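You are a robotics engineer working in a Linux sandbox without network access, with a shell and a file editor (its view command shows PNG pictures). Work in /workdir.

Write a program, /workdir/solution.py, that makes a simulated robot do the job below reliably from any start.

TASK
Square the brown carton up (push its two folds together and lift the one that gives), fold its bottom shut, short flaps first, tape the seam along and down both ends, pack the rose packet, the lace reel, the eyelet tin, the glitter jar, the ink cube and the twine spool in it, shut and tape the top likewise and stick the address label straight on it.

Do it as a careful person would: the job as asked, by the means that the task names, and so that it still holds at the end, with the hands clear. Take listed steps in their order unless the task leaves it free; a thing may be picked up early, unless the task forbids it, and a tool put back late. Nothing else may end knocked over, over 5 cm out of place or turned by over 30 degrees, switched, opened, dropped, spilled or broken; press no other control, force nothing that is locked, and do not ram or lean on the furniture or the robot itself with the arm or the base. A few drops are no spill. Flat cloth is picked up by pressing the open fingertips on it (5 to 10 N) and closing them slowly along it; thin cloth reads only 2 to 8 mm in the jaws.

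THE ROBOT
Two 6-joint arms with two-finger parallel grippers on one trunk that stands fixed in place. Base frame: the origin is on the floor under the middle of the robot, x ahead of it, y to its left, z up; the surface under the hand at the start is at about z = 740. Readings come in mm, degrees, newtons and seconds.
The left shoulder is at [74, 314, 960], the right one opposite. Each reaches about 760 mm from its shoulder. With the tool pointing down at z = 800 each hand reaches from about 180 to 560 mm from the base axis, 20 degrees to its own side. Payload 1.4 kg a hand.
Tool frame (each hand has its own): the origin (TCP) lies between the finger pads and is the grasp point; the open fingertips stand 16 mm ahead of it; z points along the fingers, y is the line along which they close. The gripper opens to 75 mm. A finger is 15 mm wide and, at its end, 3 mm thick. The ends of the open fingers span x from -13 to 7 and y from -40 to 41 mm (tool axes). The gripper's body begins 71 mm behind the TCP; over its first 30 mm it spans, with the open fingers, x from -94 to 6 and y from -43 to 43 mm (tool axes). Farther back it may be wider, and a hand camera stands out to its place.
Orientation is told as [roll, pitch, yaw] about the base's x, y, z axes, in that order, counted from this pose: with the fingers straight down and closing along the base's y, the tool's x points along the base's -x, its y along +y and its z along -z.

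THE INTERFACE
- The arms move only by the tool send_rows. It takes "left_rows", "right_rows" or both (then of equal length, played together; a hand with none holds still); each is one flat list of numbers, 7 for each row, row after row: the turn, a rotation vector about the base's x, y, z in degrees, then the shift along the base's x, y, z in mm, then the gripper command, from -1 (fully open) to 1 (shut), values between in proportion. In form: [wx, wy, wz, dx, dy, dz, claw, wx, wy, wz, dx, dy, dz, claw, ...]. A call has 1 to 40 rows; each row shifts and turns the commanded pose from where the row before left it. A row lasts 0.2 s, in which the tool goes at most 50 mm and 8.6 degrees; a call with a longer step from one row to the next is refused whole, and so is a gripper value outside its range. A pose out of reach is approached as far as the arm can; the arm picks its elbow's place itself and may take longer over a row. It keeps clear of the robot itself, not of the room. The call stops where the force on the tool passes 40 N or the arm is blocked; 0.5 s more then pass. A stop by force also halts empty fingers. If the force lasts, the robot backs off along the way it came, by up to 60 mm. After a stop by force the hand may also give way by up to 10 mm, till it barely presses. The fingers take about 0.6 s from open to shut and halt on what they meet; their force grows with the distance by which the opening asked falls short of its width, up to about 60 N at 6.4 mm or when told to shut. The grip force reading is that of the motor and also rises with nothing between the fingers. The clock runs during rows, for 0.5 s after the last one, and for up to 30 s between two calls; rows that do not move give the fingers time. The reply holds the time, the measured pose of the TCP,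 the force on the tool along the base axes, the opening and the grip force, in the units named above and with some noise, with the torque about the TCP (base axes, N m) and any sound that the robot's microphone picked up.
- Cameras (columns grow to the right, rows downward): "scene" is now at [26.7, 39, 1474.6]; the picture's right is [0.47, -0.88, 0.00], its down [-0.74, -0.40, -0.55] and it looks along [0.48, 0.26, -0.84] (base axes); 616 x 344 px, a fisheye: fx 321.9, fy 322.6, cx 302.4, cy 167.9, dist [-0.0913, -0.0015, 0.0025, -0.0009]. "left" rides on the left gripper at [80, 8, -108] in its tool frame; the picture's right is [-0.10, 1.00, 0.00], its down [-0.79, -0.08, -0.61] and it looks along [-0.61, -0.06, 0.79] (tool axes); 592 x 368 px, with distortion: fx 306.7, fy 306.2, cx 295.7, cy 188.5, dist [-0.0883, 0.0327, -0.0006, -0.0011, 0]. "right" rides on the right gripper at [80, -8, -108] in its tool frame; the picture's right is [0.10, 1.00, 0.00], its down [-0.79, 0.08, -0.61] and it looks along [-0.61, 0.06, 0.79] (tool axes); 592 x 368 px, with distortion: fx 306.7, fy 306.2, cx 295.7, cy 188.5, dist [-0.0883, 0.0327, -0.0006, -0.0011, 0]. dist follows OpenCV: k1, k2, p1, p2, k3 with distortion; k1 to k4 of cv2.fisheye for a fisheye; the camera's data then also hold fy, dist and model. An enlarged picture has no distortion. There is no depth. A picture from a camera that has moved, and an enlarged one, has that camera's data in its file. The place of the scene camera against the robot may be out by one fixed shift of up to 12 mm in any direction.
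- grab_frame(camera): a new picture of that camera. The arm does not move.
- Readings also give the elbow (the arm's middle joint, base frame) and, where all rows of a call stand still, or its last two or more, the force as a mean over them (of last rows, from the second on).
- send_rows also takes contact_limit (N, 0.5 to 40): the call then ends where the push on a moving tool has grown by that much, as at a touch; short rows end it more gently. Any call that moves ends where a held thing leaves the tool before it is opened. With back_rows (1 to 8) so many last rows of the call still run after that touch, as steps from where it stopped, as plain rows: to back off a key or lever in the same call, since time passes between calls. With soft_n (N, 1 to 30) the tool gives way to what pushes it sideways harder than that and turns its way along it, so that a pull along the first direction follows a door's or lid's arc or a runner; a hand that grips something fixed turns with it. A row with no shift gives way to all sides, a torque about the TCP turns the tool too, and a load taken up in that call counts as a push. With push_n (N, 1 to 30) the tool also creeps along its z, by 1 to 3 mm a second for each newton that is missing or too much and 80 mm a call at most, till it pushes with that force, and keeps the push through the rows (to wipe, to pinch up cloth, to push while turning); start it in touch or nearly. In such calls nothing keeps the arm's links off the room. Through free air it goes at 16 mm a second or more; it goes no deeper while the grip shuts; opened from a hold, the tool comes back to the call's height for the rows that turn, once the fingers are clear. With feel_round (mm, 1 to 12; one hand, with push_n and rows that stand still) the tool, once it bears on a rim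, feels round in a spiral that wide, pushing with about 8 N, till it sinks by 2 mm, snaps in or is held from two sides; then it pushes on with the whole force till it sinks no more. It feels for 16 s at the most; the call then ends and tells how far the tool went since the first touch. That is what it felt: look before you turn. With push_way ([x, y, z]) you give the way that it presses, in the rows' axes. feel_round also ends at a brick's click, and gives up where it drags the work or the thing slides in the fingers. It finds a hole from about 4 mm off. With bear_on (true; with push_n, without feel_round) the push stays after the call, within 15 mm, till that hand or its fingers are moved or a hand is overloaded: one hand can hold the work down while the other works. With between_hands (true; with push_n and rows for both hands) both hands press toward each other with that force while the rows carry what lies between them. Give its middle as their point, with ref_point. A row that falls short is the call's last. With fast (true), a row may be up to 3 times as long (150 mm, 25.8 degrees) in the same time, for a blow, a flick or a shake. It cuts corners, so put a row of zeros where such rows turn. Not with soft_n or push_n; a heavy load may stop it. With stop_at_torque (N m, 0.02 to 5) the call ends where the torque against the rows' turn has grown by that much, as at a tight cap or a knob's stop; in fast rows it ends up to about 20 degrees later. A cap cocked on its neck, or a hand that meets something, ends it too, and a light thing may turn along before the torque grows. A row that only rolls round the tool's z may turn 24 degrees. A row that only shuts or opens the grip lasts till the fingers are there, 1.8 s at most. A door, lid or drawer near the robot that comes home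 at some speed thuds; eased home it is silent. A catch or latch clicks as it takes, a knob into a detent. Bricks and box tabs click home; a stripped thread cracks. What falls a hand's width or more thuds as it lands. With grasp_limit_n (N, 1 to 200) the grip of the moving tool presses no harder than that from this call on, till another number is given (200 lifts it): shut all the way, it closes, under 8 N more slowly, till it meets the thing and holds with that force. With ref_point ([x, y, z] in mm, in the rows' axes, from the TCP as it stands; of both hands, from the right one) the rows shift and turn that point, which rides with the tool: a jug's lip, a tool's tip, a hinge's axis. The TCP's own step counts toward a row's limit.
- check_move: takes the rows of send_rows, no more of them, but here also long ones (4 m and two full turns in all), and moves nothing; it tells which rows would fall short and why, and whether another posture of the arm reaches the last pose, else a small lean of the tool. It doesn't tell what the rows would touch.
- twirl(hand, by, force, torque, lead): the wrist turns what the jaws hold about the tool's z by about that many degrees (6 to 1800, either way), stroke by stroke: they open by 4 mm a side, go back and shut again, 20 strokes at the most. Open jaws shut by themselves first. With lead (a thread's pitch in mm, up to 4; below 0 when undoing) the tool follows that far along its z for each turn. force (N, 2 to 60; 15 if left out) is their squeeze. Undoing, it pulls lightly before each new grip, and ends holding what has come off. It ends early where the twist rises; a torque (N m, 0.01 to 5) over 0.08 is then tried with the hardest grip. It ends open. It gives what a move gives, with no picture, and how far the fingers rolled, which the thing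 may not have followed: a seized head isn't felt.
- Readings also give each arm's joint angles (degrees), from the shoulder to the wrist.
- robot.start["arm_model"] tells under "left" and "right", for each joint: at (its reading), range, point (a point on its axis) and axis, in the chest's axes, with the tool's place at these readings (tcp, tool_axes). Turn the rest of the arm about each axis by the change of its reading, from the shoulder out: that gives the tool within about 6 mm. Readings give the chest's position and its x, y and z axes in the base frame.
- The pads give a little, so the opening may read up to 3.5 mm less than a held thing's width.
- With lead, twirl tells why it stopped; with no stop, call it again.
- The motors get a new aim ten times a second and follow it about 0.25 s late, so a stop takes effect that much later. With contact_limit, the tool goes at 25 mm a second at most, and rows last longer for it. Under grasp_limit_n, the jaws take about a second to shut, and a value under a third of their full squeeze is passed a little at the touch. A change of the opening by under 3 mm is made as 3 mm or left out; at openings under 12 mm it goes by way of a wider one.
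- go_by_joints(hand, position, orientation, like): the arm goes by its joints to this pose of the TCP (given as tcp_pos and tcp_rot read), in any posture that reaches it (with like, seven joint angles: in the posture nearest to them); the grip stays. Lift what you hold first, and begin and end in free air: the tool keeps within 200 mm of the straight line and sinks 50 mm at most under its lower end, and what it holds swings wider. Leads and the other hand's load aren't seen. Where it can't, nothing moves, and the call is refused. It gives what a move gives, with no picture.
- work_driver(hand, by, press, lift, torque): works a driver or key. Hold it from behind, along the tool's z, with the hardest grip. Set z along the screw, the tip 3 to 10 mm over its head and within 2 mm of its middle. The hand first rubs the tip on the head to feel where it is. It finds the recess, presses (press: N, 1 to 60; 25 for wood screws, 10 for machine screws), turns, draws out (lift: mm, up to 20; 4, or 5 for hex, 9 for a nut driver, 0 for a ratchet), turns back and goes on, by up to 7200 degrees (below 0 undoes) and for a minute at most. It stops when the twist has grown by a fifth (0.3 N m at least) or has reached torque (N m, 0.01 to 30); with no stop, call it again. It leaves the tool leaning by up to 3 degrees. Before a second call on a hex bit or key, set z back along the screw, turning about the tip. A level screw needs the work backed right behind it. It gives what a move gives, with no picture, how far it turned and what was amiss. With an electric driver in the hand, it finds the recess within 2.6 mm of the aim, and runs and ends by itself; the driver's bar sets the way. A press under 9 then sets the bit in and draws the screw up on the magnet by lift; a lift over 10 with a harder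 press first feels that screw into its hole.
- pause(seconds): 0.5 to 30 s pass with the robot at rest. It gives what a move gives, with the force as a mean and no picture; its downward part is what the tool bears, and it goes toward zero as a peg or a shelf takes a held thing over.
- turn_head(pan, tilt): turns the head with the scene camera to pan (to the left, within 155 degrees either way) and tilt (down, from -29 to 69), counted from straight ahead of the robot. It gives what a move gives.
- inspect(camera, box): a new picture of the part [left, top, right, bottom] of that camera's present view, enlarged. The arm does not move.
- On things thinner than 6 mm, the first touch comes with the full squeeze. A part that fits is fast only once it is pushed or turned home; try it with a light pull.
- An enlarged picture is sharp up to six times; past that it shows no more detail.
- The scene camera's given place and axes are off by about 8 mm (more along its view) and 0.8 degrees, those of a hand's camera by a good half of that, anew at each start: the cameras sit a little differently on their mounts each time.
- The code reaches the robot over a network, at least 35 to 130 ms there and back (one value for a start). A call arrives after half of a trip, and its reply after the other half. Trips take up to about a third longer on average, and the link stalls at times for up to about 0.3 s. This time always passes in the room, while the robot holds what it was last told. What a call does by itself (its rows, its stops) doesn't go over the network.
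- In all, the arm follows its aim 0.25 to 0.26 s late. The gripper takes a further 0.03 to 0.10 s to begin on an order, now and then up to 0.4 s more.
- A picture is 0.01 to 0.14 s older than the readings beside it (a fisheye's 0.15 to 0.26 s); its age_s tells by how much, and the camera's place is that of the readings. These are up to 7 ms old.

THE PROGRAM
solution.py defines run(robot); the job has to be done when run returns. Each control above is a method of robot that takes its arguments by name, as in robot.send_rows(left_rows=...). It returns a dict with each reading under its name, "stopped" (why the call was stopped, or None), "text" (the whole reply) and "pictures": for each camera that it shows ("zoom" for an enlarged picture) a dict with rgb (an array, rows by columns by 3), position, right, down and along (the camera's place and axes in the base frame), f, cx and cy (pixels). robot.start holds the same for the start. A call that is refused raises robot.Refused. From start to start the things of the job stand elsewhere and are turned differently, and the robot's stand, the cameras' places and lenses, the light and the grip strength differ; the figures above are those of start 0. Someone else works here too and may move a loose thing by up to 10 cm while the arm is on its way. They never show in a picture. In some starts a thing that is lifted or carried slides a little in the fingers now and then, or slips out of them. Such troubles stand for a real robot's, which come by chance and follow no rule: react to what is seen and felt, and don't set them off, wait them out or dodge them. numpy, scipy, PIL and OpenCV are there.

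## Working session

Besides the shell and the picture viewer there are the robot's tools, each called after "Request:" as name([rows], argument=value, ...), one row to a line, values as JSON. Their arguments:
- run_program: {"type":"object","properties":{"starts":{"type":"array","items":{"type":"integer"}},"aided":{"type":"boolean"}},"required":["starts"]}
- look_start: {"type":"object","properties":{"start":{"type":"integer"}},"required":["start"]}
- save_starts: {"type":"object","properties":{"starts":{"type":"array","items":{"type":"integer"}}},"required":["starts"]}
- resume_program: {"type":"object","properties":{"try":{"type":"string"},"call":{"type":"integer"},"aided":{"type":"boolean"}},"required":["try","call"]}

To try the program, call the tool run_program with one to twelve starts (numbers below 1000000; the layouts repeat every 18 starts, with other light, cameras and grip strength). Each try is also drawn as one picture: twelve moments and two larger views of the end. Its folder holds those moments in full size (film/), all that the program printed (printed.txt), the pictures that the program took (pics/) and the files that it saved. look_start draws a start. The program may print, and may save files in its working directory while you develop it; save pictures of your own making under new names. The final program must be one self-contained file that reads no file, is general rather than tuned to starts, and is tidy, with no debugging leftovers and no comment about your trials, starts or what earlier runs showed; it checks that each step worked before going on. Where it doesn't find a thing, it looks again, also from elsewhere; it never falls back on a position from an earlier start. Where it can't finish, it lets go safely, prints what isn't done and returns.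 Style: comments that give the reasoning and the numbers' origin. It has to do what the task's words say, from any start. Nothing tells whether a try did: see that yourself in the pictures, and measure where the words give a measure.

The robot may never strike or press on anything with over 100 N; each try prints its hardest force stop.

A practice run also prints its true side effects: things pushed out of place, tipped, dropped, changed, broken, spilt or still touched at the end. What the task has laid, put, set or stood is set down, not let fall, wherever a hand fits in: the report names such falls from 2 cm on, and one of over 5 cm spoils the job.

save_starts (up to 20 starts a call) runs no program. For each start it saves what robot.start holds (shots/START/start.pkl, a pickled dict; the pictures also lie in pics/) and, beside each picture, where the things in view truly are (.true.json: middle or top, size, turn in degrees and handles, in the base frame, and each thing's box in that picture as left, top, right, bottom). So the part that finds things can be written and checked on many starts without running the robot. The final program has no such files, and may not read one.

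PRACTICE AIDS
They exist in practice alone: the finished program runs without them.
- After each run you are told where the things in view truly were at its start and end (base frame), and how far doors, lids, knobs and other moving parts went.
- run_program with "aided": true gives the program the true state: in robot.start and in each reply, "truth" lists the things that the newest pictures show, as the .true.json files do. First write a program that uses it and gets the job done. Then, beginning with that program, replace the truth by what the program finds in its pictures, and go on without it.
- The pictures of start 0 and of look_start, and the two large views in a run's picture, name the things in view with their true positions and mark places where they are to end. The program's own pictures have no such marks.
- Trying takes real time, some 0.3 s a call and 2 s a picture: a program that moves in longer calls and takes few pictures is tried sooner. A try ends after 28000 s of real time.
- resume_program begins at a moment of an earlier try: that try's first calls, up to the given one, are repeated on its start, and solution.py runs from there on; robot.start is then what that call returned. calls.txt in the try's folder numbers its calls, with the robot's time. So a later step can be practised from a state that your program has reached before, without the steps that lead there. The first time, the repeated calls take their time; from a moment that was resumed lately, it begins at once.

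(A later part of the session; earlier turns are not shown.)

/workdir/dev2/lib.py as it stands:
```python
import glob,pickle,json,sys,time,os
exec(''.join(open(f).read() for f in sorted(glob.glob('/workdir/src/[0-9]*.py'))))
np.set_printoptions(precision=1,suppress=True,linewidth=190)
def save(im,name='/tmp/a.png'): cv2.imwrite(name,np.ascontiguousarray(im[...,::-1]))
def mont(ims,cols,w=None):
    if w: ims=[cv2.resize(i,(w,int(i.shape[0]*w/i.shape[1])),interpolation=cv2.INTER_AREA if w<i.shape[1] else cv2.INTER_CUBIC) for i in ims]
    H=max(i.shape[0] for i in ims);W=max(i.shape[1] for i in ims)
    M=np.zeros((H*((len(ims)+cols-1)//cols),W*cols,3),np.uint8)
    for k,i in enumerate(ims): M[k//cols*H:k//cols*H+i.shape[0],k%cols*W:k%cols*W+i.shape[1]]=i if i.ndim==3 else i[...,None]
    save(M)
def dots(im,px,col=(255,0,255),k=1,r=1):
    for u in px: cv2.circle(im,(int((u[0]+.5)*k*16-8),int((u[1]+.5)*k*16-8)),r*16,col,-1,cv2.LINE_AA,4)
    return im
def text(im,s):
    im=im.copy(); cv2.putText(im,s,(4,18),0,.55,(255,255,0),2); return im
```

```bash
cd /workdir; dev2/lg 088_start14 170 | tail -120; echo; echo ======; dev2/lg 088_start5 170 | tail -70
```

```text
  see 404 [393.5 -42.1] 2.1 corner 87.6 [95.5 92.2] [89.7 90. ]  score 0.80 off 3 2
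  tape share 1.00 rips 18
 ok tape_shut 406 t838
== bottom call 406 t838
  see 408 [393.5 -42. ] 2.0 corner 87.7 [90. 90.] [89.6 90. ]  score 0.55 off 0 0
  tape share 1.00 rips 18
  @ landed 420 t872 [402.0, -130.0, 871.0] 178.0 88 fbf=90.3 bbf=90.4 lbf=93.1 lw=87.8 | l [-1.9 -0.   8.7] F[-4. 10.  3.] w0.0 | r [-1.1  0.3  5.2] F[ -4. -13.   1.] w0.
  see 427 [502.4 -34.8] 2.1 corner 92.1 [90.  90.1] [91.1 89.5]  score 0.82 off 1 0
  see 428 [502.4 -34.8] 2.1 corner 92.1 [90.  90.1] [91.1 89.5]  score 0.82 off 109 0
  tape share 0.00 rips 18
  see 431 [503.2 -34.8] 1.9 corner 92.4 [0.  1.8] [1.2 0.3]  score 0.88 off 1 0
 ok turn_over 432 t885
  see 433 [503.3 -34.9] 1.9 corner 92.4 [0.  1.9] [1.2 0.2]  score 0.89 off 0 0
  see 446 [365.4 -21.8] -89.8 corner 92.1 [0.9 1.6] [0.5 1.2]  score 0.64 off 5 0
 ok bring 447 t921
== over call 447 t921
  pick eyelet tin left 30 True 51.0 score 0.78 454
  see 456 [365.7 -21.5] -89.8 corner 92.2 [1.1 1.4] [-0.3  1.5]  score 0.65 off 0 0
  @ way0 459 t943 [285.0, -26.0, 792.0] 89.0 90 lw=87.8 rw=87.8 lbf=91.3 | l [-2.1  1.  -0. ] F[ 1. -2.  0.] w51.0
  @ set 464 t951 [285.0, -26.0, 792.0] 89.0 90 lbf=90 bbf=90.3 lw=87.7 rbf=92.5 | l [-0.2  0.3  1.5] F[-0.  1.  4.] w51.3
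  found eyelet tin 475 [24.7 56.4  0. ] score 0.68
  truly |  tin [21.  58.4 -1. ] 7
  see 478 [365.6 -21.3] -89.8 corner 92.2 [1.2 1.3] [-1.1  1.5]  score 0.66 off 0 0
 ok pack 479 t977
== tin call 479 t977
  pick lace reel left 0 True 53.1 score 0.72 486
  see 488 [365.6 -21.1] -89.8 corner 92.3 [1.3 1.1] [-1.6  1.4]  score 0.65 off 0 0
  @ way0 491 t999 [285.0, -26.0, 792.0] 89.0 90 rw=87.8 lw=87.8 bbf=90.3 | l [-0.1 -0.8  0.6] F[ 1.  1. -1.] w53.1
  @ set 499 t1009 [285.0, -26.0, 792.0] 89.0 90 bbf=90.3 rbf=91.1 lbf=90 rw=87.8 lw=87.8 | l [-0.2 -0.5  1.5] F[-2.  1.  1.] w53.1
  found lace reel 510 [-22.3  55.6   0. ] score 0.76
  truly | reel [-25.1  33.9  -1. ] 5 |  tin [22.9 59.2 -1. ] 7
  see 512 [386.4 -17.5] -94.5 corner 92.4 [-0.3  0.5] [-1.6  1.5]  score 0.79 off 21 5
  found lace reel 524 [-33.5  55.5   0. ] score 0.78
  truly | reel [-31.1  56.2  -1. ] 6 |  tin [23.  58.8  0. ] 7
  see 526 [384.8  -8.8] -97.1 corner 92.4 [-0.5  0.6] [-1.6  1.5]  score 0.77 off 9 3
 ok pack 527 t1064
== reel call 527 t1064
  pick rose packet left -10 True 53.7 score 0.68 534
  see 535 [385.1  -8.7] -97.1 corner 92.4 [-0.5  0.7] [-1.6  1.5]  score 0.77 off 0 0
  @ way0 538 t1086 [304.0, -3.0, 792.0] 82.0 90 rw=87.7 lw=87.7 bbf=90.2 | l [-0.9  1.6  0.2] F[ 2. -2.  0.] w53.7
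  @ set 543 t1093 [304.0, -3.0, 792.0] 82.0 90 bbf=90.2 rbf=90 lbf=90 rw=87.7 lw=87.7 | l [ 0.  -0.8  0.3] F[-1. -0.  1.] w53.4
  found rose packet 554 [ -0.  -60.5   0. ] score 0.62
  truly | cket [ -3. -58.   0.] 0 | reel [-31.3  57.2  -1. ] 6 |  tin [22.9 59.8 -1. ] 7
  see 556 [384.8  -7.8] -97.0 corner 92.4 [-0.5  0.6] [-1.6  1.6]  score 0.77 off 1 0
 ok pack 557 t1119
== packet call 557 t1119
  pick twine spool left 0 True 45.3 score 0.90 564
  see 565 [384.5  -7.9] -97.0 corner 92.4 [-0.5  0.6] [-1.6  1.5]  score 0.77 off 0 0
  @ way0 568 t1138 [303.0, -2.0, 792.0] 82.0 90 rw=87.7 lw=87.7 bbf=90.2 | l [-1.8  0.7  1.8] F[-2.  3. -1.] w45.3
  @ set 573 t1147 [303.0, -2.0, 792.0] 82.0 90 bbf=90.2 rbf=89.9 rw=87.7 lbf=89.9 rtf=-2.9 | l [-1.   0.8  0.8] F[-1.  1.  2.] w45.3
  found twine spool 578 [-15.   -5.4   0. ] score 0.68
  truly | cket [ -3.8 -59.1   0. ] 0 | reel [-31.4  58.2  -1. ] 6 |  tin [22.1 58.6 -1. ] 7 | pool [-18.8  -2.6  -1. ] 5
  see 580 [381.7  -6.4] -97.4 corner 92.4 [-0.5  0.5] [-1.6  1.4]  score 0.76 off 3 0
 ok pack 581 t1160
== spool call 581 t1160
  pick glitter jar left 10 True 44.1 score 0.64 588
  see 589 [382.1  -6.2] -97.4 corner 92.4 [-0.4  0.6] [-1.6  1.5]  score 0.76 off 0 0
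  @ way0 592 t1180 [301.0, 0.0, 792.0] 82.0 90 lw=87.7 rw=87.7 bbf=90.2 | l [-1.6  2.2  0.7] F[ 2. -1. -1.] w44.1
  @ set 598 t1189 [301.0, 0.0, 792.0] 82.0 90 bbf=90.2 lbf=89.9 lw=87.7 rbf=89.9 rw=87.7 | l [ 0.5 -0.6  1.9] F[-1.  1.  4.] w44.1
  found glitter jar 603 None score 0.40
  truly | cket [ -3.8 -59.1   0. ] 0 | reel [-31.4  58.2  -1. ] 6 |  tin [23.  58.8 -1. ] 7 |  jar [20.2 -0.2 -1.5] 7 | pool [-27.7  -3.9  -1. ] 6
  see 605 [381.3  -6.4] -97.4 corner 92.4 [-0.4  0.6] [-1.6  1.4]  score 0.75 off 1 0
 ok pack 606 t1203
== jar call 606 t1203
  still ink cube False score 0.30 off 4 175
  pick ink cube left -10 False 69.9 score 0.30 610
   ! stopped 615 stopped in row 5 (left hand): the force on the tool changed by as much as was asked; the commanded p
  pick ink cube left -10 False 69.9 score 0.32 619
   ! stopped 625 stopped in row 5 (left hand): the force on the tool changed by as much as was asked; the commanded p
  pick ink cube left -10 False 69.9 score 0.32 629
  pick ink cube left 45 True 49.8 score 0.46 636
  put [409. 232.]
  pick ink cube left 0 True 49.8 score 0.40 649
  see 650 [381.   -8.2] -97.1 corner 92.4 [1.9 1. ] [-1.8  1.3]  score 0.76 off 2 0
  @ way0 653 t1297 [300.0, -2.0, 792.0] 82.0 90 rw=87.7 lw=87.7 bbf=90.1 rbf=89.9 | l [ 0.1  5.7 -2.7] F[ 2. -2.  1.] w49.8
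  @ set 661 t1307 [300.0, -2.0, 792.0] 82.0 90 bbf=90.1 rbf=89.8 lbf=89.9 rw=87.7 lw=87.7 | l [-5.4  9.9 -2. ] F[-1. -2. 14.] w49.8
  found ink cube 666 None score 0.19
  see 668 [381.2  -8.2] -97.1 corner 92.3 [2.  0.9] [-1.3  1.4]  score 0.76 off 0 0
 ok pack 669 t1321
== cube call 669 t1321
  see 670 [381.1  -8. ] -97.1 corner 92.4 [2.1 0.7] [-1.4  1.3]  score 0.76 off 0 0
  see 683 [378.1  -7.1] -91.2 corner 92.5 [2.3 0.9] [-2.3  1.3]  score 0.68 off 3 1
 ok bring 684 t1349
  see 686 [378.   -7.2] -91.2 corner 92.4 [2.2 1. ] [-3.1  1.3]  score 0.68 off 0 0
  @ shorts 692 t1383 [296.0, -11.0, 792.0] 88.0 90 rtf=156.8 ltf=159.3 lw=87.7 rw=87.7 lbf=89.8 rbf=89.8 bbf=90.1 fbf=90.1 | l [ 2.5 -3.   2.3] F[-0. -5.  8.] w0.0 | r [0
 ok fold_shorts 694 t1388
  see 698 [379.2  -6.4] -91.1 corner 92.3 [91.9 91.9] [-2.   2.2]  score 0.72 off 1 0
  see 711 [404.  33.] -1.0 corner 92.0 [91.9 91.8] [0.2 2.3]  score 0.77 off 6 1
 ok bring 712 t1430
  see 714 [404.   32.6] -1.0 corner 92.0 [91.9 91.7] [0.5 2.1]  score 0.45 off 0 0
  @ longs 719 t1451 [410.0, -56.0, 792.0] 178.0 90 ftf=90.4 btf=90.4 ltf=97 rtf=95.4 fbf=90 bbf=90 | l [ 2.4 14.2 -0.1] F[-1. 13. 20.] w0.0 | r [-1.5 -5.9 -0.4] F[-2. -4.
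  see 725 [403.5  34.1] -1.1 corner 92.1 [91.9 91.7] [50.6 51.1]  score 0.52 off 2 0
  @ longs 729 t1477 [410.0, -56.0, 792.0] 178.0 90 btf=90.4 rtf=95.4 ltf=97 ftf=51.5 bbf=90 rbf=89.7 | l [0.7 8.  0.6] F[ 1.  4. 14.] w0.0
  @ longs 732 t1486 [410.0, -56.0, 792.0] 178.0 90 ftf=90.4 btf=90.4 ltf=97 rtf=95.4 fbf=90 bbf=90 | l [0.7 7.8 0.6] F[-0.  5. 13.] w0.0 | r [-0.1 -3.4  0.1] F[-2. -2.  9
  @ astride 736 t1497 [410.0, -56.0, 792.0] 178.0 90 ftf=90.4 rtf=95.4 rw=87.7 btf=90.4 ltf=97 rbf=89.7 fbf=90 | l [4.3 3.6 4.6] F[-5.  3. 21.] w74.7 | r [-0.1 -3.2  0.1]
  look over 740 lag [-1.2 -0.5 -0.1] w 74.7 [350.0, -354.0, 769.0] [[325.0, -445.0, 769.0]] 64.0 0
  still tape gun True score 0.71 off 2 0
  @ half 766 t1551 [410.0, -56.0, 792.0] 178.0 90 rtf=95.4 rw=87.8 btf=90.4 ftf=90.4 rbf=89.7 bbf=90 | l [3.8 3.6 3.3] F[-2.  2. 21.] w74.7 | r [ 4.6 -2.   1.1] F[4. 0. 3
  @ near 793 t1597 [411.0, -56.0, 793.0] 178.0 90 btf=90.4 rtf=95.4 bbf=90 rw=87.7 ftf=90.4 | l [0.7 3.1 2.5] F[ 3. -4. 16.] w0.0 | r [-4.2  1.8  5.6] F[-8.  0.  0.] w22.
  @ taped 802 t1612 [411.0, -56.0, 792.0] 178.0 90 btf=90.4 rtf=95.4 ftf=90.4 rw=87.7 ltf=97 | l [-0.2  6.9 -3.6] F[-3. -0. -1.] w0.0 | r [-1.4 -4.5 -5.2] F[-0. -1. -4.] 
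  see 813 [404.2  34.6] -1.1 corner 92.3 [91.9 91.7] [89.7 89.8]  score 0.73 off 1 0
  tape share 1.00 rips 38
 ok tape_shut 815 t1638
== top call 815 t1638
  look over 818 lag [-2.2 -2.  -1.2] w 74.7 [353.0, -346.0, 769.0] [[328.0, -438.0, 769.0]] 64.0 0
  still tape gun True score 0.67 off 4 0
 ok return_gun 833 t1676
== gun call 833 t1676
  see 835 [404.2  34.6] -1.1 corner 92.3 [91.9 91.7] [89.5 89.5]  score 0.72 off 0 0
  @ label 844 t1698 [411.0, -56.0, 792.0] 178.0 90 lw=87.7 | r [ 3.  -2.4  9.3] F[-3. -0.  3.] w0.6
  see 859 [402.3  34.2] -1.5 corner 92.3 [91.9 91.7] [89.4 89.3]  score 0.72 off 2 0
  @ dab 866 t1746 [408.0, -56.0, 792.0] 178.0 90 ftf=90.3 ltf=96.9 btf=90.4 lw=87.7 lbf=89.7 fbf=90 rtf=95.4 | r [ 0.8 -0.   1.4] F[ 3.  2. 13.] w44.4
  @ dab 872 t1754 [408.0, -56.0, 792.0] 178.0 90 ftf=90.3 ltf=96.9 btf=90.4 rtf=95.4 fbf=90 lw=87.7 lbf=89.7 | r [ 1.3 -0.8  1.4] F[-1.  0. 11.] w44.4
  @ dab 878 t1761 [408.0, -56.0, 792.0] 178.0 90 ftf=90.3 ltf=96.9 btf=90.3 rtf=95.4 fbf=90 lw=87.7 lbf=89.7 | r [ 1.  -0.3  1.4] F[ 2.  2. 12.] w44.4
  @ dab 884 t1769 [408.0, -56.0, 792.0] 178.0 90 ftf=90.3 rtf=95.4 btf=90.3 ltf=96.9 fbf=90 rw=87.7 rbf=89.7 | r [ 1.3 -0.8  1.5] F[ 2.  3. 13.] w44.4
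  @ dab 890 t1777 [408.0, -56.0, 792.0] 178.0 90 ftf=90.3 rtf=95.4 btf=90.3 rw=87.7 fbf=90 rbf=89.7 ltf=96.9 | r [0.7 0.3 1.2] F[ 3.  3. 13.] w44.4
 ok stick_label 893 t1782
== label call 893 t1782
== show call 895 t1787
real 2338

======
  @ longs 329 t657 [409.0, -138.0, 876.0] -1.0 90 bbf=90.4 rbf=93.8 lbf=96.4 fbf=49.8 rw=87.7 lw=87.7 | l [ 1.2  1.1 -0.3] F[-3.  3.  9.] w0.0
  @ longs 332 t665 [409.0, -139.0, 876.0] -1.0 90 bbf=90.4 fbf=89.9 rbf=93.8 lbf=96.4 rw=87.7 lw=87.7 | l [ 1.1  0.5 -0.1] F[ 0.  0. 11.] w0.0 | r [ 1.1 -0.8 -0.6] F[-1. 
  @ astride 336 t676 [409.0, -139.0, 876.0] -1.0 90 fbf=90.4 lbf=96.4 lw=87.7 bbf=90.4 rbf=93.8 rw=87.7 ftf=2.1 | l [ 4.  -4.2  3.3] F[-1.  0. 13.] w74.5 | r [ 1.1 -1.2 -
  look over 340 lag [-0.8  0.5  3.3] w 74.9 [362.0, -353.0, 769.0] [[337.0, -444.0, 769.0]] 64.0 0
  still tape gun True score 0.73 off 2 0
  @ half 368 t729 [409.0, -140.0, 876.0] -1.0 90 lbf=96.4 lw=87.7 fbf=90.4 bbf=90.4 rbf=93.8 | l [ 3.2 -5.7  4.6] F[-0.  1. 18.] w74.5 | r [ 5.5 -1.9  0.8] F[ 4. -0.  3.]
  @ near 395 t773 [413.0, -138.0, 876.0] 0.0 90 bbf=90.4 lbf=96.4 fbf=90.4 lw=87.8 rbf=93.8 | l [ 0.3 -1.5  3.5] F[ 3.  0. 19.] w0.0 | r [ 3.7 -0.8  7. ] F[-7. -0. -0.] w
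  @ taped 404 t788 [413.0, -136.0, 876.0] 0.0 90 bbf=90.3 lbf=96.4 fbf=90.4 rbf=93.8 lw=87.8 | l [ 1.4 -1.5 -1. ] F[-2.  1. -2.] w0.0 | r [-0.4 -2.4 -1. ] F[ 0. -0. -6.] 
  see 413 [398.9 -45.5] 1.2 corner 86.8 [92.  92.1] [90.  90.1]  score 0.85 off 2 1
  tape share 1.00 rips 18
 ok tape_shut 415 t812
== bottom call 415 t812
  see 416 [399.1 -45.5] 1.3 corner 87.1 [90. 90.] [90.  90.1]  score 0.47 off 0 0
  tape share 1.00 rips 18
  @ landed 428 t842 [439.0, -135.0, 863.0] 86.0 84 fbf=90.3 bbf=90.3 lbf=94.5 lw=87.8 | l [ 2.8 -0.2  1.5] F[-5. 12.  0.] w0.0 | r [  2.3   0.9 -11.1] F[ -5. -10.  -1.] w
  see 434 [423.2 -48.4] 0.1 corner 89.7 [90.1 90. ] [90.  90.2] on end score 0.68 off 24 1
  @ landed 445 t888 [403.0, -140.0, 792.0] 179.0 90 fbf=90.3 bbf=90.3 lw=87.8 | l [-0.9 -0.3  6.3] F[-3. 12.  2.] w0.0 | r [-1.7  0.4  0.3] F[ -5. -10.   2.] w0.0
  see 450 [382.7 -49.2] -0.1 corner 92.2 [90.  89.9] [90.2 90. ]  score 0.52 off 40 0
  tape share 0.00 rips 18
  see 453 [384.2 -49.1] -0.2 corner 92.3 [0.  1.8] [1.  0.6]  score 0.91 off 1 0
 ok turn_over 454 t902
  see 455 [384.4 -49.1] -0.2 corner 92.3 [0.  2.1] [1.  0.6]  score 0.92 off 0 0
  see 467 [349.3 -24. ] -90.0 corner 92.3 [0.7 1.6] [1.  1.6]  score 1.00 off 4 0
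 ok bring 468 t933
== over call 468 t933
  pick eyelet tin left 10 True 51.1 score 0.71 474
  see 475 [349.2 -23.9] -90.1 corner 92.3 [0.8 1.5] [1.  1.6]  score 1.00 off 0 0
  @ way0 478 t952 [280.0, -29.0, 792.0] 89.0 90 lw=87.8 rw=87.8 lbf=92.5 | l [1.3 1.9 0.3] F[-2. -0.  0.] w51.1
  @ set 485 t962 [280.0, -29.0, 792.0] 89.0 90 bbf=90.2 lbf=91.9 lw=87.8 rbf=90 | l [1.1 1.2 1.1] F[-1.  2. -0.] w51.1
  found eyelet tin 495 [17.9 56.5  0. ] score 0.77
  truly |  tin [15.  59.3 -1. ] 5
  see 497 [349.1 -23.9] -90.1 corner 92.3 [0.8 1.5] [1.  1.6]  score 1.00 off 0 0
 ok pack 498 t985
== tin call 498 t985
  pick lace reel left 0 True 53.0 score 0.83 505
  see 506 [349.2 -23.9] -90.1 corner 92.3 [0.8 1.5] [1.  1.6]  score 1.00 off 0 0
  @ way0 509 t1006 [280.0, -29.0, 792.0] 89.0 90 rw=87.8 lw=87.8 bbf=90.2 | l [3.  0.6 1.5] F[-2.  3. -1.] w53.0
  @ set 514 t1014 [280.0, -29.0, 792.0] 89.0 90 bbf=90.2 rbf=90 lbf=90 rw=87.8 lw=87.8 | l [-1.  -0.   1.3] F[ 2. -3. -1.] w53.0
  found lace reel 525 [-14.1  56.    0. ] score 0.72
  truly | reel [-20.3  18.6  -1. ] 4 |  tin [14.9 59.2 -1. ] 6
  see 527 [386.4 -24.4] -92.7 corner 92.3 [-0.3  1.3] [1.  1.6]  score 1.00 off 37 3
  found lace reel 539 [-19.2  58.2   0. ] score 0.73
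  truly | reel [-20.8  22.3  -1. ] 5 |  tin [15.9 59.6 -1. ] 6
  see 541 [424.7 -24.5] -90.7 corner 92.3 [-1.   1.3] [1.  1.5]  score 0.97 off 38 2
 ok pack 551 t1088
== reel call 551 t1088
  pick rose packet left 5 True 51.1 score 0.72 558
  see 559 [460.8 -21. ] -88.9 corner 92.3 [-1.   1.3] [1.  1.5]  score 0.94 off 36 2
  @ way0 562 t1107 [391.0, -30.0, 792.0] 90.0 90 lw=87.8 rw=87.8 fbf=90.2 | l [ 13.3 -10.1   4.4] F[-6.  5. -3.] w51.1
PRINT At 1107 s: the left hand cannot reach [453. -29. 933.].
 line 2422, in pack  line 2376, in set_in_box  line 433, in move  line 2609, in follow  line 422, in follow
  @ trouble 563 t1107 [391.0, -30.0, 792.0] 90.0 90 lw=87.8 rw=87.8 fbf=90.2 | l [ 13.3 -10.1   4.4] F[-6.  5. -3.] w51.1
   ! stopped 564 stopped in row 2 (left hand): the force on the tool passed its limit at 40 N (the readings are from 
  put [289.5 261.5]
  pick rose packet left 5 True 50.7 score 0.72 577
  see 578 [460.8 -21. ] -89.0 corner 92.3 [-1.   1.3] [1.  1.5]  score 0.94 off 0 0
  @ way0 581 t1143 [391.0, -30.0, 792.0] 90.0 90 rw=87.8 lw=87.8 fbf=90.2 | l [1.2 0.5 1.6] F[-4.  4. -3.] w50.7
PRINT At 1143 s: the left hand cannot reach [453. -29. 933.].
 line 2422, in pack  line 2376, in set_in_box  line 433, in move  line 2609, in follow  line 422, in follow
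  @ trouble 582 t1143 [391.0, -30.0, 792.0] 90.0 90 rw=87.8 lw=87.8 fbf=90.2 | l [1.2 0.5 1.6] F[-4.  4. -3.] w50.7
  put [291.5 261. ]
  File "solution.py", line 2422, in pack
  File "solution.py", line 2376, in set_in_box
  File "solution.py", line 433, in move
  File "solution.py", line 2609, in follow
  File "solution.py", line 422, in follow
<run_path>.Trouble: the left hand cannot reach [453. -29. 933.]
  @ fail 590 t1159 [391.0, -30.0, 792.0] 90.0 90
== fail call 590 t1159
real 1496
```

View /workdir/runs/088_start14/film.png

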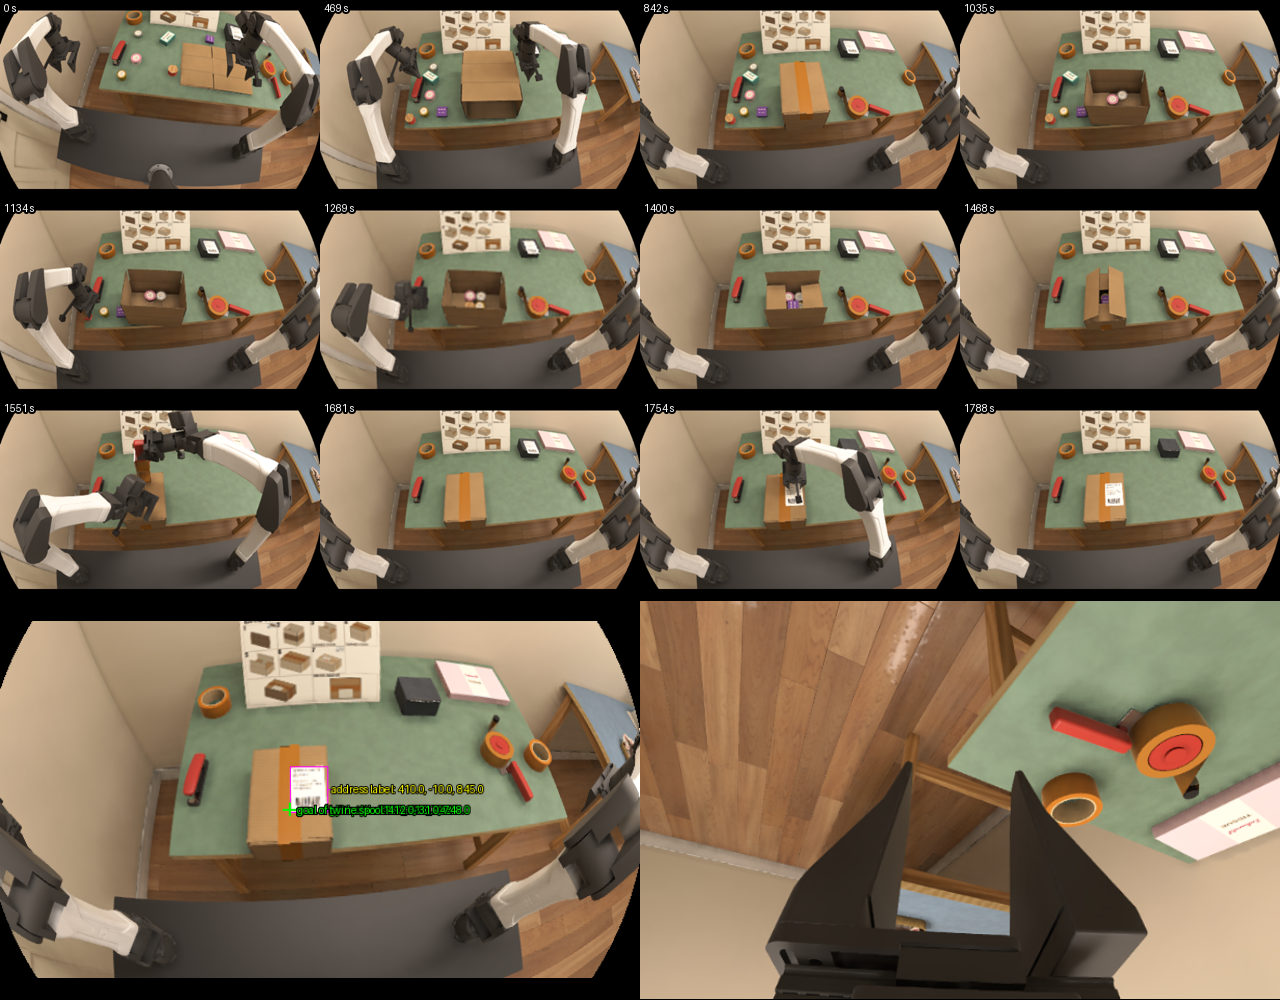

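```bash
cd /workdir; dev2/lg 088_start14 150 | head -62; echo ======; dev2/lg 088_start5 150 | head -60; cat dev2/w4.py; cat dev2/spy.py
```

```text
 ok calibrate 69 t132
 ok survey 77 t132
== find call 77 t132
  pick ink cube right 40 True 50.1 score 0.48 83
  put [369. 152.]
  drag [427.  -3.] 0.0 [327. -22.] 0.2 (((0, 0, 778.0), np.float64(42.538111090297676), 20), 5)
  pick twine spool left 0 True 45.0 score 0.89 105
  put [337. 312.]
  pick rose packet left 40 True 51.3 score 0.74 117
  put [569. 224.]
  pick lace reel left 0 True 53.1 score 0.79 129
  put [465. 216.]
  flat [ 501.7 -159.8] -89.3 [505.0, -165.0, 742.0]
  drag [ 501.7 -159.8] -89.3 [458. -30.] -90.0 (((110.0, -70, 753.0), np.float64(115.53868908042257), 20), 8)
  flat [469.2 -42.9] -94.7 [474.0, -48.0, 742.0]
  drag [469.2 -42.9] -94.7 [458. -30.] -90.0 (((110.0, -70, 753.0), np.float64(125.48712308589556), 20), 8)
  flat [461.5 -33.5] -91.3 [467.0, -38.0, 742.0]
 ok make_room 160 t324
== room call 160 t324
  flat [461.5 -33.5] -91.3 [467.0, -38.0, 742.0]
  @ pinned 180 t356 [471.0, -39.0, 742.0] -93.0 0 | l [ 0.8 -2.6  1.5] F[ 0. -2. 13.] w73.2 | r [-0.3 -1.1 -0.3] F[1. 0. 0.] w75.0
  @ primed 188 t369 [471.0, -38.0, 742.0] -92.0 0 lw=14.3 | l [ 0.7 -2.2  1.5] F[ 1. -1. 14.] w73.2 | r [-0.4 -3.4 -2.6] F[-3. -2. -1.] w75.0
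  @ stop 199 t388 [470.0, -33.0, 749.0] -92.0 4 lw=4.8 | l [ 0.5 -0.7  1.2] F[3. 0. 9.] w0.0 | r [-0.3 -2.3 -4.2] F[ 0. -0. -1.] w75.0
  @ bent 232 t441 [469.0, -104.0, 749.0] -92.0 3 rw=124.4 lw=124.4 | l [1.1 0.3 0. ] F[ 1.  2. -1.] w0.0 | r [-1.7  6.1 -2.4] F[ 0. -1.  1.] w0.0
  @ alone 236 t448 [468.0, -108.0, 742.0] -93.0 0 rw=125.5 | l [ 1.2 -1.4  0.7] F[7. 0. 1.] w0.0 | r [-1.6  0.6 -3.3] F[-3. -1.  2.] w0.0
  @ held 239 t462 [468.0, -99.0, 742.0] -93.0 0 rw=135 | l [ 0.8 -1.3  0.5] F[2. 0. 0.] w0.0 | r [-3.4 -5.   0.4] F[-2. -4.  8.] w0.0
  @ freed 242 t469 [468.0, -96.0, 742.0] -93.0 0 lw=94.1 | l [ 0.8 -1.3  0.6] F[ 0. -0. -0.] w0.0 | r [-1.4  2.4 -1.7] F[ 1.  0. -1.] w0.0
  see 246 [463.1 -91.8] -92.3 corner 94.0 [1.3 0.7] [1.9 0. ]  score 0.97 off 21 1
  @ pinched 253 t495 [468.0, -96.0, 742.0] -93.0 0 bbf=-12.3 rw=93.6 lw=93.6 | l [ 2.3 -3.6 14. ] F[0. 0. 1.] w3.3
  see 259 [397.5 -37.4] -90.6 corner 90.3 [1.2 0.7] [-0.1  3.2]  score 0.99 off 8 1
 ok erect 260 t513
== square call 260 t513
  see 261 [397.5 -37.4] -90.6 corner 90.3 [1.2 0.6] [-0.1  3.2]  score 0.98 off 0 0
 ok bring 262 t513
  see 263 [397.5 -37.5] -90.6 corner 90.3 [1.2 0.6] [-0.1  3.2]  score 0.98 off 0 0
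  @ shorts 269 t546 [314.0, -38.0, 876.0] -91.0 90 rbf=158.1 lbf=157.5 rw=90.2 lw=90.2 | l [ 1.1 -2.4  2. ] F[-2. -1.  0.] w0.0 | r [0.5 2.  0.5] F[-0
 ok fold_shorts 271 t550
  see 274 [397.6 -37.5] -90.5 corner 90.3 [92. 92.] [-1.3  3.3]  score 0.98 off 0 0
  see 286 [390.1 -43.1] -0.0 corner 87.8 [94.4 92. ] [-0.   1.7]  score 0.84 off 5 0
 ok bring 287 t593
  look over 290 lag [-1.3  1.1  1.2] w 75.0 [519.0, -616.0, 769.0] [[430.0, -649.0, 769.0]] 10.0 0
  still tape gun True score 0.68 off 3 0
  see 306 [390.2 -43.6] -0.1 corner 87.7 [95.5 92.1] [0.4 1.3]  score 0.52 off 1 0
  @ longs 311 t651 [392.0, -133.0, 876.0] -1.0 90 bbf=90.4 fbf=90.4 lbf=95.9 rbf=96.2 lw=87.7 rw=87.7 | l [-0.1  3.7  0.4] F[-2.  3. 10.] w0.0 | r [ 0
  see 317 [390.8 -43. ] -0.0 corner 87.4 [95.5 92.1] [51.7 52.8]  score 0.61 off 1 0
  @ longs 321 t678 [392.0, -133.0, 876.0] -1.0 90 bbf=90.4 rbf=96.2 lbf=95.9 fbf=51.4 lw=87.7 rw=87.7 | l [0.6 0.8 0.8] F[ 2. -0.  9.] w0.0
  @ longs 324 t686 [392.0, -134.0, 876.0] -1.0 90 bbf=90.4 fbf=90.4 rbf=96.2 lbf=95.8 rw=87.7 lw=87.7 | l [0.7 0.5 0.8] F[0. 0. 8.] w0.0 | r [ 1.1 -0.
  @ astride 328 t697 [392.0, -134.0, 876.0] -1.0 90 fbf=90.4 lbf=95.8 lw=87.7 bbf=90.1 rbf=96.2 rw=87.7 | l [ 3.6 -4.4  4.4] F[-1.  1. 11.] w75.0 | r 
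  look over 332 lag [-0.4  2.2  1.4] w 75.0 [350.0, -350.0, 769.0] [[326.0, -442.0, 769.0]] 65.0 0
  still tape gun True score 0.72 off 2 0
  @ half 359 t751 [392.0, -134.0, 876.0] -1.0 90 lbf=95.8 lw=87.7 bbf=90.4 fbf=90.4 rbf=96.1 | l [ 2.6 -5.1  5.1] F[-1.  1. 16.] w75.0 | r [ 2.7 -0.8 
  @ near 386 t798 [398.0, -132.0, 876.0] 1.0 90 bbf=90.4 lbf=95.8 fbf=90.3 lw=87.8 rbf=96.1 | l [ 0.2 -1.4  2.1] F[ 2.  0. 16.] w0.0 | r [0.6 1.8 7.3]
  @ taped 395 t814 [398.0, -132.0, 876.0] 1.0 90 bbf=90.4 lbf=95.8 fbf=90.3 rbf=96.1 lw=87.8 | l [ 0.3 -1.2 -0.4] F[-3. -1. -2.] w0.0 | r [-1.8 -1.2 -
  see 404 [393.5 -42.1] 2.1 corner 87.6 [95.5 92.2] [89.7 90. ]  score 0.80 off 3 2
  tape share 1.00 rips 18
 ok tape_shut 406 t838
== bottom call 406 t838
  see 408 [393.5 -42. ] 2.0 corner 87.7 [90. 90.] [89.6 90. ]  score 0.55 off 0 0
  tape share 1.00 rips 18
  @ landed 420 t872 [402.0, -130.0, 871.0] 178.0 88 fbf=90.3 bbf=90.4 lbf=93.1 lw=87.8 | l [-1.9 -0.   8.7] F[-4. 10.  3.] w0.0 | r [-1.1  0.3  5.2] F
  see 427 [502.4 -34.8] 2.1 corner 92.1 [90.  90.1] [91.1 89.5]  score 0.82 off 1 0
  see 428 [502.4 -34.8] 2.1 corner 92.1 [90.  90.1] [91.1 89.5]  score 0.82 off 109 0
======
 ok calibrate 69 t132
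 ok survey 78 t138
== find call 78 t138
  pick ink cube left 30 True 49.5 score 0.48 84
  put [409. 264.]
  pick lace reel left 0 True 53.0 score 0.83 95
  put [241. 168.]
  pick rose packet left 0 True 51.1 score 0.75 107
  put [289. 264.]
  pick twine spool left 0 True 45.2 score 0.91 118
  put [489. 224.]
  flat [364.6 -84.6] -95.7 [382.0, -89.0, 742.0]
  drag [364.6 -84.6] -95.7 [405. -20.] -90.0 (((110.0, -70, 753.0), np.float64(150.03262686864912), 20), 8)
  flat [383.  -66.1] -95.4 [401.0, -70.0, 742.0]
  drag [383.  -66.1] -95.4 [405. -20.] -90.0 (((110.0, -70, 753.0), np.float64(130.1895765359634), 20), 8)
  flat [403.6 -31.7] -92.5 [422.0, -36.0, 742.0]
  drag [403.6 -31.7] -92.5 [405. -20.] -90.0 (((110.0, -70, 753.0), np.float64(129.78253470090064), 20), 8)
  flat [409.4 -23.3] -91.8 [427.0, -28.0, 742.0]
 ok make_room 167 t317
== room call 167 t317
  flat [409.4 -23.3] -91.8 [427.0, -28.0, 742.0]
  @ pinned 186 t347 [434.0, -30.0, 742.0] -94.0 0 | l [ 0.4 -4.9  2.1] F[ 1. -1. 11.] w74.5 | r [0.1 0.1 1.6] F[ 1. -0. -1.] w74.9
  @ primed 193 t358 [433.0, -27.0, 742.0] -93.0 0 lw=13.8 | l [-0.2 -4.   1.9] F[ 1. -1. 12.] w74.5 | r [ 0.7 -3.6 -3.6] F[-1. -3. -1.] w74.9
  @ stop 205 t377 [432.0, -23.0, 750.0] -93.0 4 lw=4.5 | l [ 0.9 -0.9  2.3] F[0. 1. 8.] w0.0 | r [ 0.3 -3.  -2.9] F[ 0. -1. -0.] w74.9
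  @ bent 240 t428 [428.0, -97.0, 749.0] -94.0 4 rw=126.3 lw=126.3 | l [ 1.5  0.9 -0.9] F[-4.  2.  1.] w0.0 | r [ 0.9  4.7 -0.6] F[-2. -3.  1.] w0.0
  @ alone 244 t435 [427.0, -99.0, 742.0] -94.0 0 rw=126.6 | l [-2.1 -1.   1.3] F[ 2.  0. -1.] w0.0 | r [ 1.4 -1.7 -1.6] F[-2. -2.  3.] w0.0
  @ held 247 t449 [428.0, -85.0, 742.0] -95.0 0 rw=135 | l [-1.7 -1.   1.6] F[ 0. -0.  0.] w0.0 | r [-0.5 -5.9  0.7] F[-2. -3.  5.] w0.0
  @ freed 250 t456 [428.0, -83.0, 742.0] -95.0 0 lw=94 | l [-1.7 -1.   1.7] F[ 0. -0.  0.] w0.0 | r [0.2 1.  0.2] F[ 0.  0. -1.] w0.0
  see 254 [411.6 -77.9] -93.9 corner 93.8 [0.7 0.5] [0.8 0.1]  score 0.99 off 26 2
  @ pinched 261 t480 [427.0, -83.0, 742.0] -95.0 0 bbf=-12.9 rw=93.2 lw=93.2 | l [ 1.6 -2.5 14.5] F[-0.  0.  3.] w3.1
  see 267 [397.4 -33.5] -90.2 corner 89.8 [0.8 0.5] [0.  2.3]  score 0.92 off 12 0
 ok erect 268 t498
== square call 268 t498
  see 269 [397.4 -33.6] -90.2 corner 89.7 [0.8 0.5] [0.  2.4]  score 0.92 off 0 0
 ok bring 270 t498
  see 271 [397.4 -33.5] -90.2 corner 89.7 [0.9 0.4] [0.  2.4]  score 0.92 off 0 0
  @ shorts 277 t530 [326.0, -37.0, 876.0] -91.0 90 rbf=154.4 lbf=158.4 lw=89.7 rw=89.7 | l [ 1.9 -0.4  0.5] F[-0. -1.  1.] w0.0 | r [0.7 2.9 4.5] F[1.
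 ok fold_shorts 279 t534
  see 282 [397.1 -35. ] -90.2 corner 89.6 [92.  91.9] [-1.7  2.2]  score 0.92 off 2 0
  see 293 [395.  -46.6] 0.1 corner 88.1 [92.  91.9] [0.2 0.9]  score 0.87 off 2 0
 ok bring 294 t574
  look over 297 lag [-0.   1.6  3.9] w 74.9 [498.0, -459.0, 769.0] [[408.0, -489.0, 769.0]] 8.0 0
  still tape gun True score 0.69 off 3 0
  see 314 [395.  -46.6] 0.1 corner 87.7 [92. 92.] [0.3 0.8]  score 0.62 off 0 0
  @ longs 319 t631 [408.0, -138.0, 876.0] -1.0 90 bbf=90.4 fbf=88 rbf=93.8 lbf=96.4 rw=87.7 lw=87.7 | l [-0.5  3.9 -0.1] F[ 0.  0. 11.] w0.0 | r [ 0.5
  see 325 [397.  -47.1] -0.0 corner 87.0 [92. 92.] [49.7 52.9]  score 0.77 off 2 0
  @ longs 329 t657 [409.0, -138.0, 876.0] -1.0 90 bbf=90.4 rbf=93.8 lbf=96.4 fbf=49.8 rw=87.7 lw=87.7 | l [ 1.2  1.1 -0.3] F[-3.  3.  9.] w0.0
  @ longs 332 t665 [409.0, -139.0, 876.0] -1.0 90 bbf=90.4 fbf=89.9 rbf=93.8 lbf=96.4 rw=87.7 lw=87.7 | l [ 1.1  0.5 -0.1] F[ 0.  0. 11.] w0.0 | r [ 1
  @ astride 336 t676 [409.0, -139.0, 876.0] -1.0 90 fbf=90.4 lbf=96.4 lw=87.7 bbf=90.4 rbf=93.8 rw=87.7 ftf=2.1 | l [ 4.  -4.2  3.3] F[-1.  0. 13.] w7
  look over 340 lag [-0.8  0.5  3.3] w 74.9 [362.0, -353.0, 769.0] [[337.0, -444.0, 769.0]] 64.0 0
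  still tape gun True score 0.73 off 2 0
  @ half 368 t729 [409.0, -140.0, 876.0] -1.0 90 lbf=96.4 lw=87.7 fbf=90.4 bbf=90.4 rbf=93.8 | l [ 3.2 -5.7  4.6] F[-0.  1. 18.] w74.5 | r [ 5.5 -1.9 
  @ near 395 t773 [413.0, -138.0, 876.0] 0.0 90 bbf=90.4 lbf=96.4 fbf=90.4 lw=87.8 rbf=93.8 | l [ 0.3 -1.5  3.5] F[ 3.  0. 19.] w0.0 | r [ 3.7 -0.8  7
  @ taped 404 t788 [413.0, -136.0, 876.0] 0.0 90 bbf=90.3 lbf=96.4 fbf=90.4 rbf=93.8 lw=87.8 | l [ 1.4 -1.5 -1. ] F[-2.  1. -2.] w0.0 | r [-0.4 -2.4 -
  see 413 [398.9 -45.5] 1.2 corner 86.8 [92.  92.1] [90.  90.1]  score 0.85 off 2 1
  tape share 1.00 rips 18
 ok tape_shut 415 t812
== bottom call 415 t812
  see 416 [399.1 -45.5] 1.3 corner 87.1 [90. 90.] [90.  90.1]  score 0.47 off 0 0
  tape share 1.00 rips 18
exec(open('/workdir/dev2/w2.py').read().split("if __name__")[0])
job,D=loadjob('/workdir/runs/085_start3/k_over.pkl',3); rig=job.rig; L=job.left
for c in ((347,-30),(365,20)):
  job.note_carton(job.carton.but(place=Place(vec(*c,0),-90))); box=job.crosswise()
  for name,(u,v,h,leans) in PLACES.items():
    t=[i for i in job.items if i.name==name][0]
    for p in leans:
        a=job.in_box(Grasp(L,t,0,p)); print(name,p,{k:round(x) for k,x in clear(box,a,t.size[1]+6).items()},[round(min(clear(box,w,t.size[1]).values())) for w in job.way_in(a)])
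    if abs(v)>5:
        side=np.sign(v)
        for at in (v - side * (t.size[1] / 2 + 7 + 6), side * (WIDTH / 2 - t.size[1] - 7)):
            axes = job.box_axes(at, np.mean(leans)); a=Aim(box(u, at, FLOOR + t.height - 11) + 3 * axes[:, 0], axes)
            print('   push',at,{k:round(x) for k,x in clear(box,a,0).items()},[round(min(clear(box,w,0).values())) for w in job.way_in(a)],round(min(clear(box,a.shifted(28*EZ),0).values())))
  print(L.room(Aim(box(-30, 20, TABLE + 240), turn(box.u, 20) @ leaning(heading(box.yaw + 15), 0))))


# ---- dev harness
import pickle, builtins, time, base64, traceback, json
np.set_printoptions(precision=1, suppress=True, linewidth=200)
_out = open('out.txt', 'w')
def log(*a): builtins.print(*a, file=_out, flush=True)
class Spy:
    def __init__(s, robot, n=0):
        s.robot, s.n, s.start, s.Refused = robot, n, robot.start, robot.Refused
        s.truth, s.clock, s.now = {}, robot.start.get('clock', 0), {}; s.note(robot.start)
    def note(s, r):
        if r.get('truth'):
            s.now = {t['name']: t for t in r['truth']}; s.truth.update(s.now)
        s.clock = r.get('clock', s.clock)
        for l in r.get('text', '').split('\n'):
            if 'out of reach' in l: log('   !', s.n, l[:160])
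        if r.get('stopped'): log('   ! stopped', s.n, str(r['stopped'])[:100])
    def __getattr__(s, name):
        f = getattr(s.robot, name)
        def call(**k):
            s.n += 1; r = f(**k); s.note(r); return r
        return call
def freeze(o):
    if isinstance(o, Spy): return ('@spy',)
    if isinstance(o, Arm): return ('@arm', o.name)
    if isinstance(o, Rig): return ('@rig',)
    if type(o).__name__ in ('Cameras', 'Eyes', 'TrueEyes'): return ('@eyes',)
    if isinstance(o, functools.partial): return None
    if isinstance(o, dict): return ('@dict', [(freeze(k), freeze(v)) for k, v in o.items()])
    if isinstance(o, (list, tuple)): return ('@list' if isinstance(o, list) else '@tuple', [freeze(v) for v in o])
    if hasattr(o, '__dict__') and type(o).__name__ in globals(): return ('@obj', type(o).__name__, freeze(vars(o)))
    return o
def thaw(o, refs):
    if not isinstance(o, tuple): return o
    if o[0] == '@dict': return {thaw(k, refs): thaw(v, refs) for k, v in o[1]}
    if o[0] == '@list': return [thaw(v, refs) for v in o[1]]
    if o[0] == '@tuple': return tuple(thaw(v, refs) for v in o[1])
    if o[0] == '@obj':
        x = object.__new__(globals()[o[1]]); vars(x).update(thaw(o[2], refs)); return x
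    return refs[o[-1]]
def restore(job, frozen):
    rig=job.rig; D=thaw(frozen,{'left':rig.left,'right':rig.right,'@rig':rig,'@eyes':job.eyes,'@spy':rig.robot})
    fresh={t.name:t for t in things_of_the_job()}
    for t in D['job']['items']+[D['job']['gun'],D['job']['label']]: p=t.place; vars(t).update(vars(fresh[t.name])); t.place=p
    vars(job).update(D['job']); vars(rig).update(D['rig']); vars(job.eyes).update(D['eyes'])
    for a,v in zip(rig.arms,D['arms']): vars(a).update(v)
    return D
```

```bash
cd /workdir; ls runs/088_start14 | head -150 | tr '\n' ' '; echo; sed -n '607,632p;650,662p' runs/088_start14/calls.txt | cut -c1-220; grep -n "stopped" runs/088_start14/out.txt | cut -c1-420
```

```text
c246.pkl c246.png c259.pkl c259.png c261.pkl c261.png c263.pkl c263.png c274.pkl c274.png c286.pkl c286.png c306.pkl c306.png c317.pkl c317.png c404.pkl c404.png c408.pkl c408.png c427.pkl c427.png c431.pkl c431.png c433.pkl c433.png c446.pkl c446.png c456.pkl c456.png c478.pkl c478.png c488.pkl c488.png c512.pkl c512.png c526.pkl c526.png c535.pkl c535.png c556.pkl c556.png c565.pkl c565.png c580.pkl c580.png c589.pkl c589.png c605.pkl c605.png c650.pkl c650.png c668.pkl c668.png c670.pkl c670.png c683.pkl c683.png c686.pkl c686.png c698.pkl c698.png c711.pkl c711.png c714.pkl c714.png c725.pkl c725.png c813.pkl c813.png c835.pkl c835.png c859.pkl c859.png calls.txt film film.png h290.pkl h290_over.png h332.pkl h332_over.png h740.pkl h740_over.png h818.pkl h818_over.png k_bottom.pkl k_cube.pkl k_find.pkl k_gun.pkl k_jar.pkl k_label.pkl k_over.pkl k_packet.pkl k_reel.pkl k_room.pkl k_show.pkl k_spool.pkl k_square.pkl k_tin.pkl k_top.pkl m180_pinned.png m188_primed.png m199_stop.png m202_push.png m204_push.png m207_push.png m212_push.png m214_push.png m216_push.png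 m218_push.png m220_push.png m222_push.png m224_push.png m226_push.png m232_bent.png m236_alone.png m239_held.png m242_freed.png m247_seen.png m253_pinched.png m260_seen.png m262_seen.png m264_seen.png m269_shorts.png m275_seen.png m287_seen.png m307_seen.png m311_longs.png m318_seen.png m321_longs.png m324_longs.png m328_astride.png m359_half.png m386_near.png m395_taped.png m405_seen.png m409_seen.png m420_landed.png m428_seen.png m429_seen.png m432_seen.png m434_seen.png m447_seen.png m457_seen.png m459_way0.png m464_set.png m471_pushed.png m479_seen.png m489_seen.png m491_way0.png 
607 1208.0 s send_rows
608 1208.1 s grab_frame
609 1212.3 s send_rows
610 1212.4 s inspect
611 1216.7 s send_rows
612 1216.8 s grab_frame
613 1218.3 s send_rows
614 1219.2 s send_rows
615 1221.7 s send_rows
616 1223.5 s send_rows
617 1225.6 s send_rows
618 1229.8 s send_rows
619 1230.0 s inspect
620 1234.3 s send_rows
621 1234.4 s grab_frame
622 1235.8 s send_rows
623 1236.6 s send_rows
624 1237.5 s send_rows
625 1240.0 s send_rows
626 1241.9 s send_rows
627 1243.9 s send_rows
628 1248.3 s send_rows
629 1248.5 s inspect
630 1254.7 s send_rows
631 1254.8 s grab_frame
632 1256.4 s send_rows
650 1292.3 s inspect
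651 1292.7 s grab_frame
652 1296.6 s send_rows
653 1296.8 s grab_frame
654 1299.3 s send_rows
655 1300.1 s send_rows
656 1301.1 s send_rows
657 1301.9 s send_rows
658 1302.9 s send_rows
659 1305.2 s send_rows
660 1306.8 s send_rows
661 1306.9 s grab_frame
662 1309.0 s send_rows
226:   ! stopped 615 stopped in row 5 (left hand): the force on the tool changed by as much as was asked; the commanded p
228:   ! stopped 625 stopped in row 5 (left hand): the force on the tool changed by as much as was asked; the commanded p
```

```bash
cd /workdir; cat dev2/w2.py; cat dev2/off.py; ls runs/088_start14/pics | awk -F_ '$1>=605 && $1<=670' | grep png | tr '\n' ' '; ls runs/088_start14/pics | wc -l
```

```text
exec(open('/workdir/dev2/off.py').read())
arm=Arm('left',1)
def cloud(aim,w):
    q,m=arm.solve(aim.tip,aim.axes); tip,ax,P,A=arm.chain(q); h=w/2; out={}
    T=lambda p:tip+np.array(p,float)@ax.T
    out['cam']=(T([(80,8,-124)]),16)
    out['rail']=(T([(x,y,z) for x in(-94,6) for y in(-43,43) for z in(-77,-100)]),0)
    out['base']=(T([(x,s*(h+25),z) for x in(-88,6) for s in(-1,1) for z in(-62,-85)]),0)
    out['mot']=(T([(-44+33*cos(a),33*sin(a),z) for a in range(0,360,30) for z in (-110,-140,-165)]),0)
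    e1=unit(P[4]-P[3]); e2=np.cross(A[4],e1)
    out['j5']=(np.array([P[4]+t*A[4]+30*(cos(a)*e1+sin(a)*e2) for t in np.arange(30,101,10) for a in range(0,360,20)]),0)
    return out,m
def clear(box,aim,w):
    C,m=cloud(aim,w); R={}
    for k,(p,r) in C.items():
        l=(p-box(0,0,0))@box.axes; inside=np.minimum(120-np.abs(l[:,0]),85-np.abs(l[:,1])); above=l[:,2]-(TABLE+189)
        d=np.where(above>0,np.hypot(np.maximum(inside,0),above),inside); R[k]=d.min()-r
    R['reach']=m*2
    return R
def hand(box,u,v,z,pitch,roll,yaw):
    ax=turn(box.u,roll)@leaning(heading(box.yaw+yaw),pitch)
    return Aim(box(u,v,z)+ax@vec(3,0,9),ax)
if __name__=='__main__':
    box=Place(vec(347,-30,0),-90)
    for H,w in((26,60),(38,52)):
      for rolls in ((0,),(0,3,6),):
        print('H',H,'rolls',rolls)
        for v in (18,8,0,-10,-20):
            row=[]
            for u in (-25,-12,0,12,25,37):
                best=max((min(clear(box,hand(box,u,v,FLOOR+H-8,p,r,y),w).values()),p,r,y) for p in range(-10,26,2) for r in rolls for y in(-10,0,10,20))
                row.append('%4.0f(%3d,%d,%3d)'%best)
            print('%4d'%v,*row)
exec(open('/workdir/dev2/lib.py').read())
_src=open('/workdir/dev2/spy.py').read().replace("_out = open('out.txt', 'w')","_out=sys.stdout"); exec(_src)
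def load(path,n=0):
    class R: start=pickle.load(open(f'/workdir/shots/{n%18}/start.pkl','rb'))
    rig=Rig(R); eyes=(Eyes if 'Eyes' in globals() else Cameras)(rig)
    D=thaw(pickle.load(open(path,'rb')),{'left':rig.left,'right':rig.right,'@rig':rig,'@eyes':eyes,'@spy':R})
    return rig,eyes,D
def ring(place):
    o,n=flat_outline(); return place.centre+((o+n*25)*[1,1,0]+TABLE*EZ)@place.axes.T
NAMES=['rose packet','lace reel','eyelet tin','glitter jar','ink cube','twine spool']
def truth_map(t,place):
    "maps true xy/yaw into my frame, given the carton in both"
    d=place.yaw-t['yaw']; return lambda o,key='centre': Place(place.centre+turn(EZ,d)@(at_height(np.ravel(o[key]),0)-at_height(t['centre'],0)),o.get('yaw',0)+d)
def loadjob(path,n=0,cls=None):
    class R: start=pickle.load(open(f'/workdir/shots/{n%18}/start.pkl','rb'))
    job=(cls or globals().get('Job') or Setup)(R); D=restore(job,pickle.load(open(path,'rb'))); return job,D
605_scene.png 610_scene.png 615_left.png 617_zoom.png 618_scene.png 620_left.png 626_zoom.png 627_scene.png 629_scene.png 635_scene.png 640_left.png 642_zoom.png 643_scene.png 645_left.png 647_zoom.png 649_left.png 656_zoom.png 658_left.png 666_zoom.png 668_left.png 494
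```

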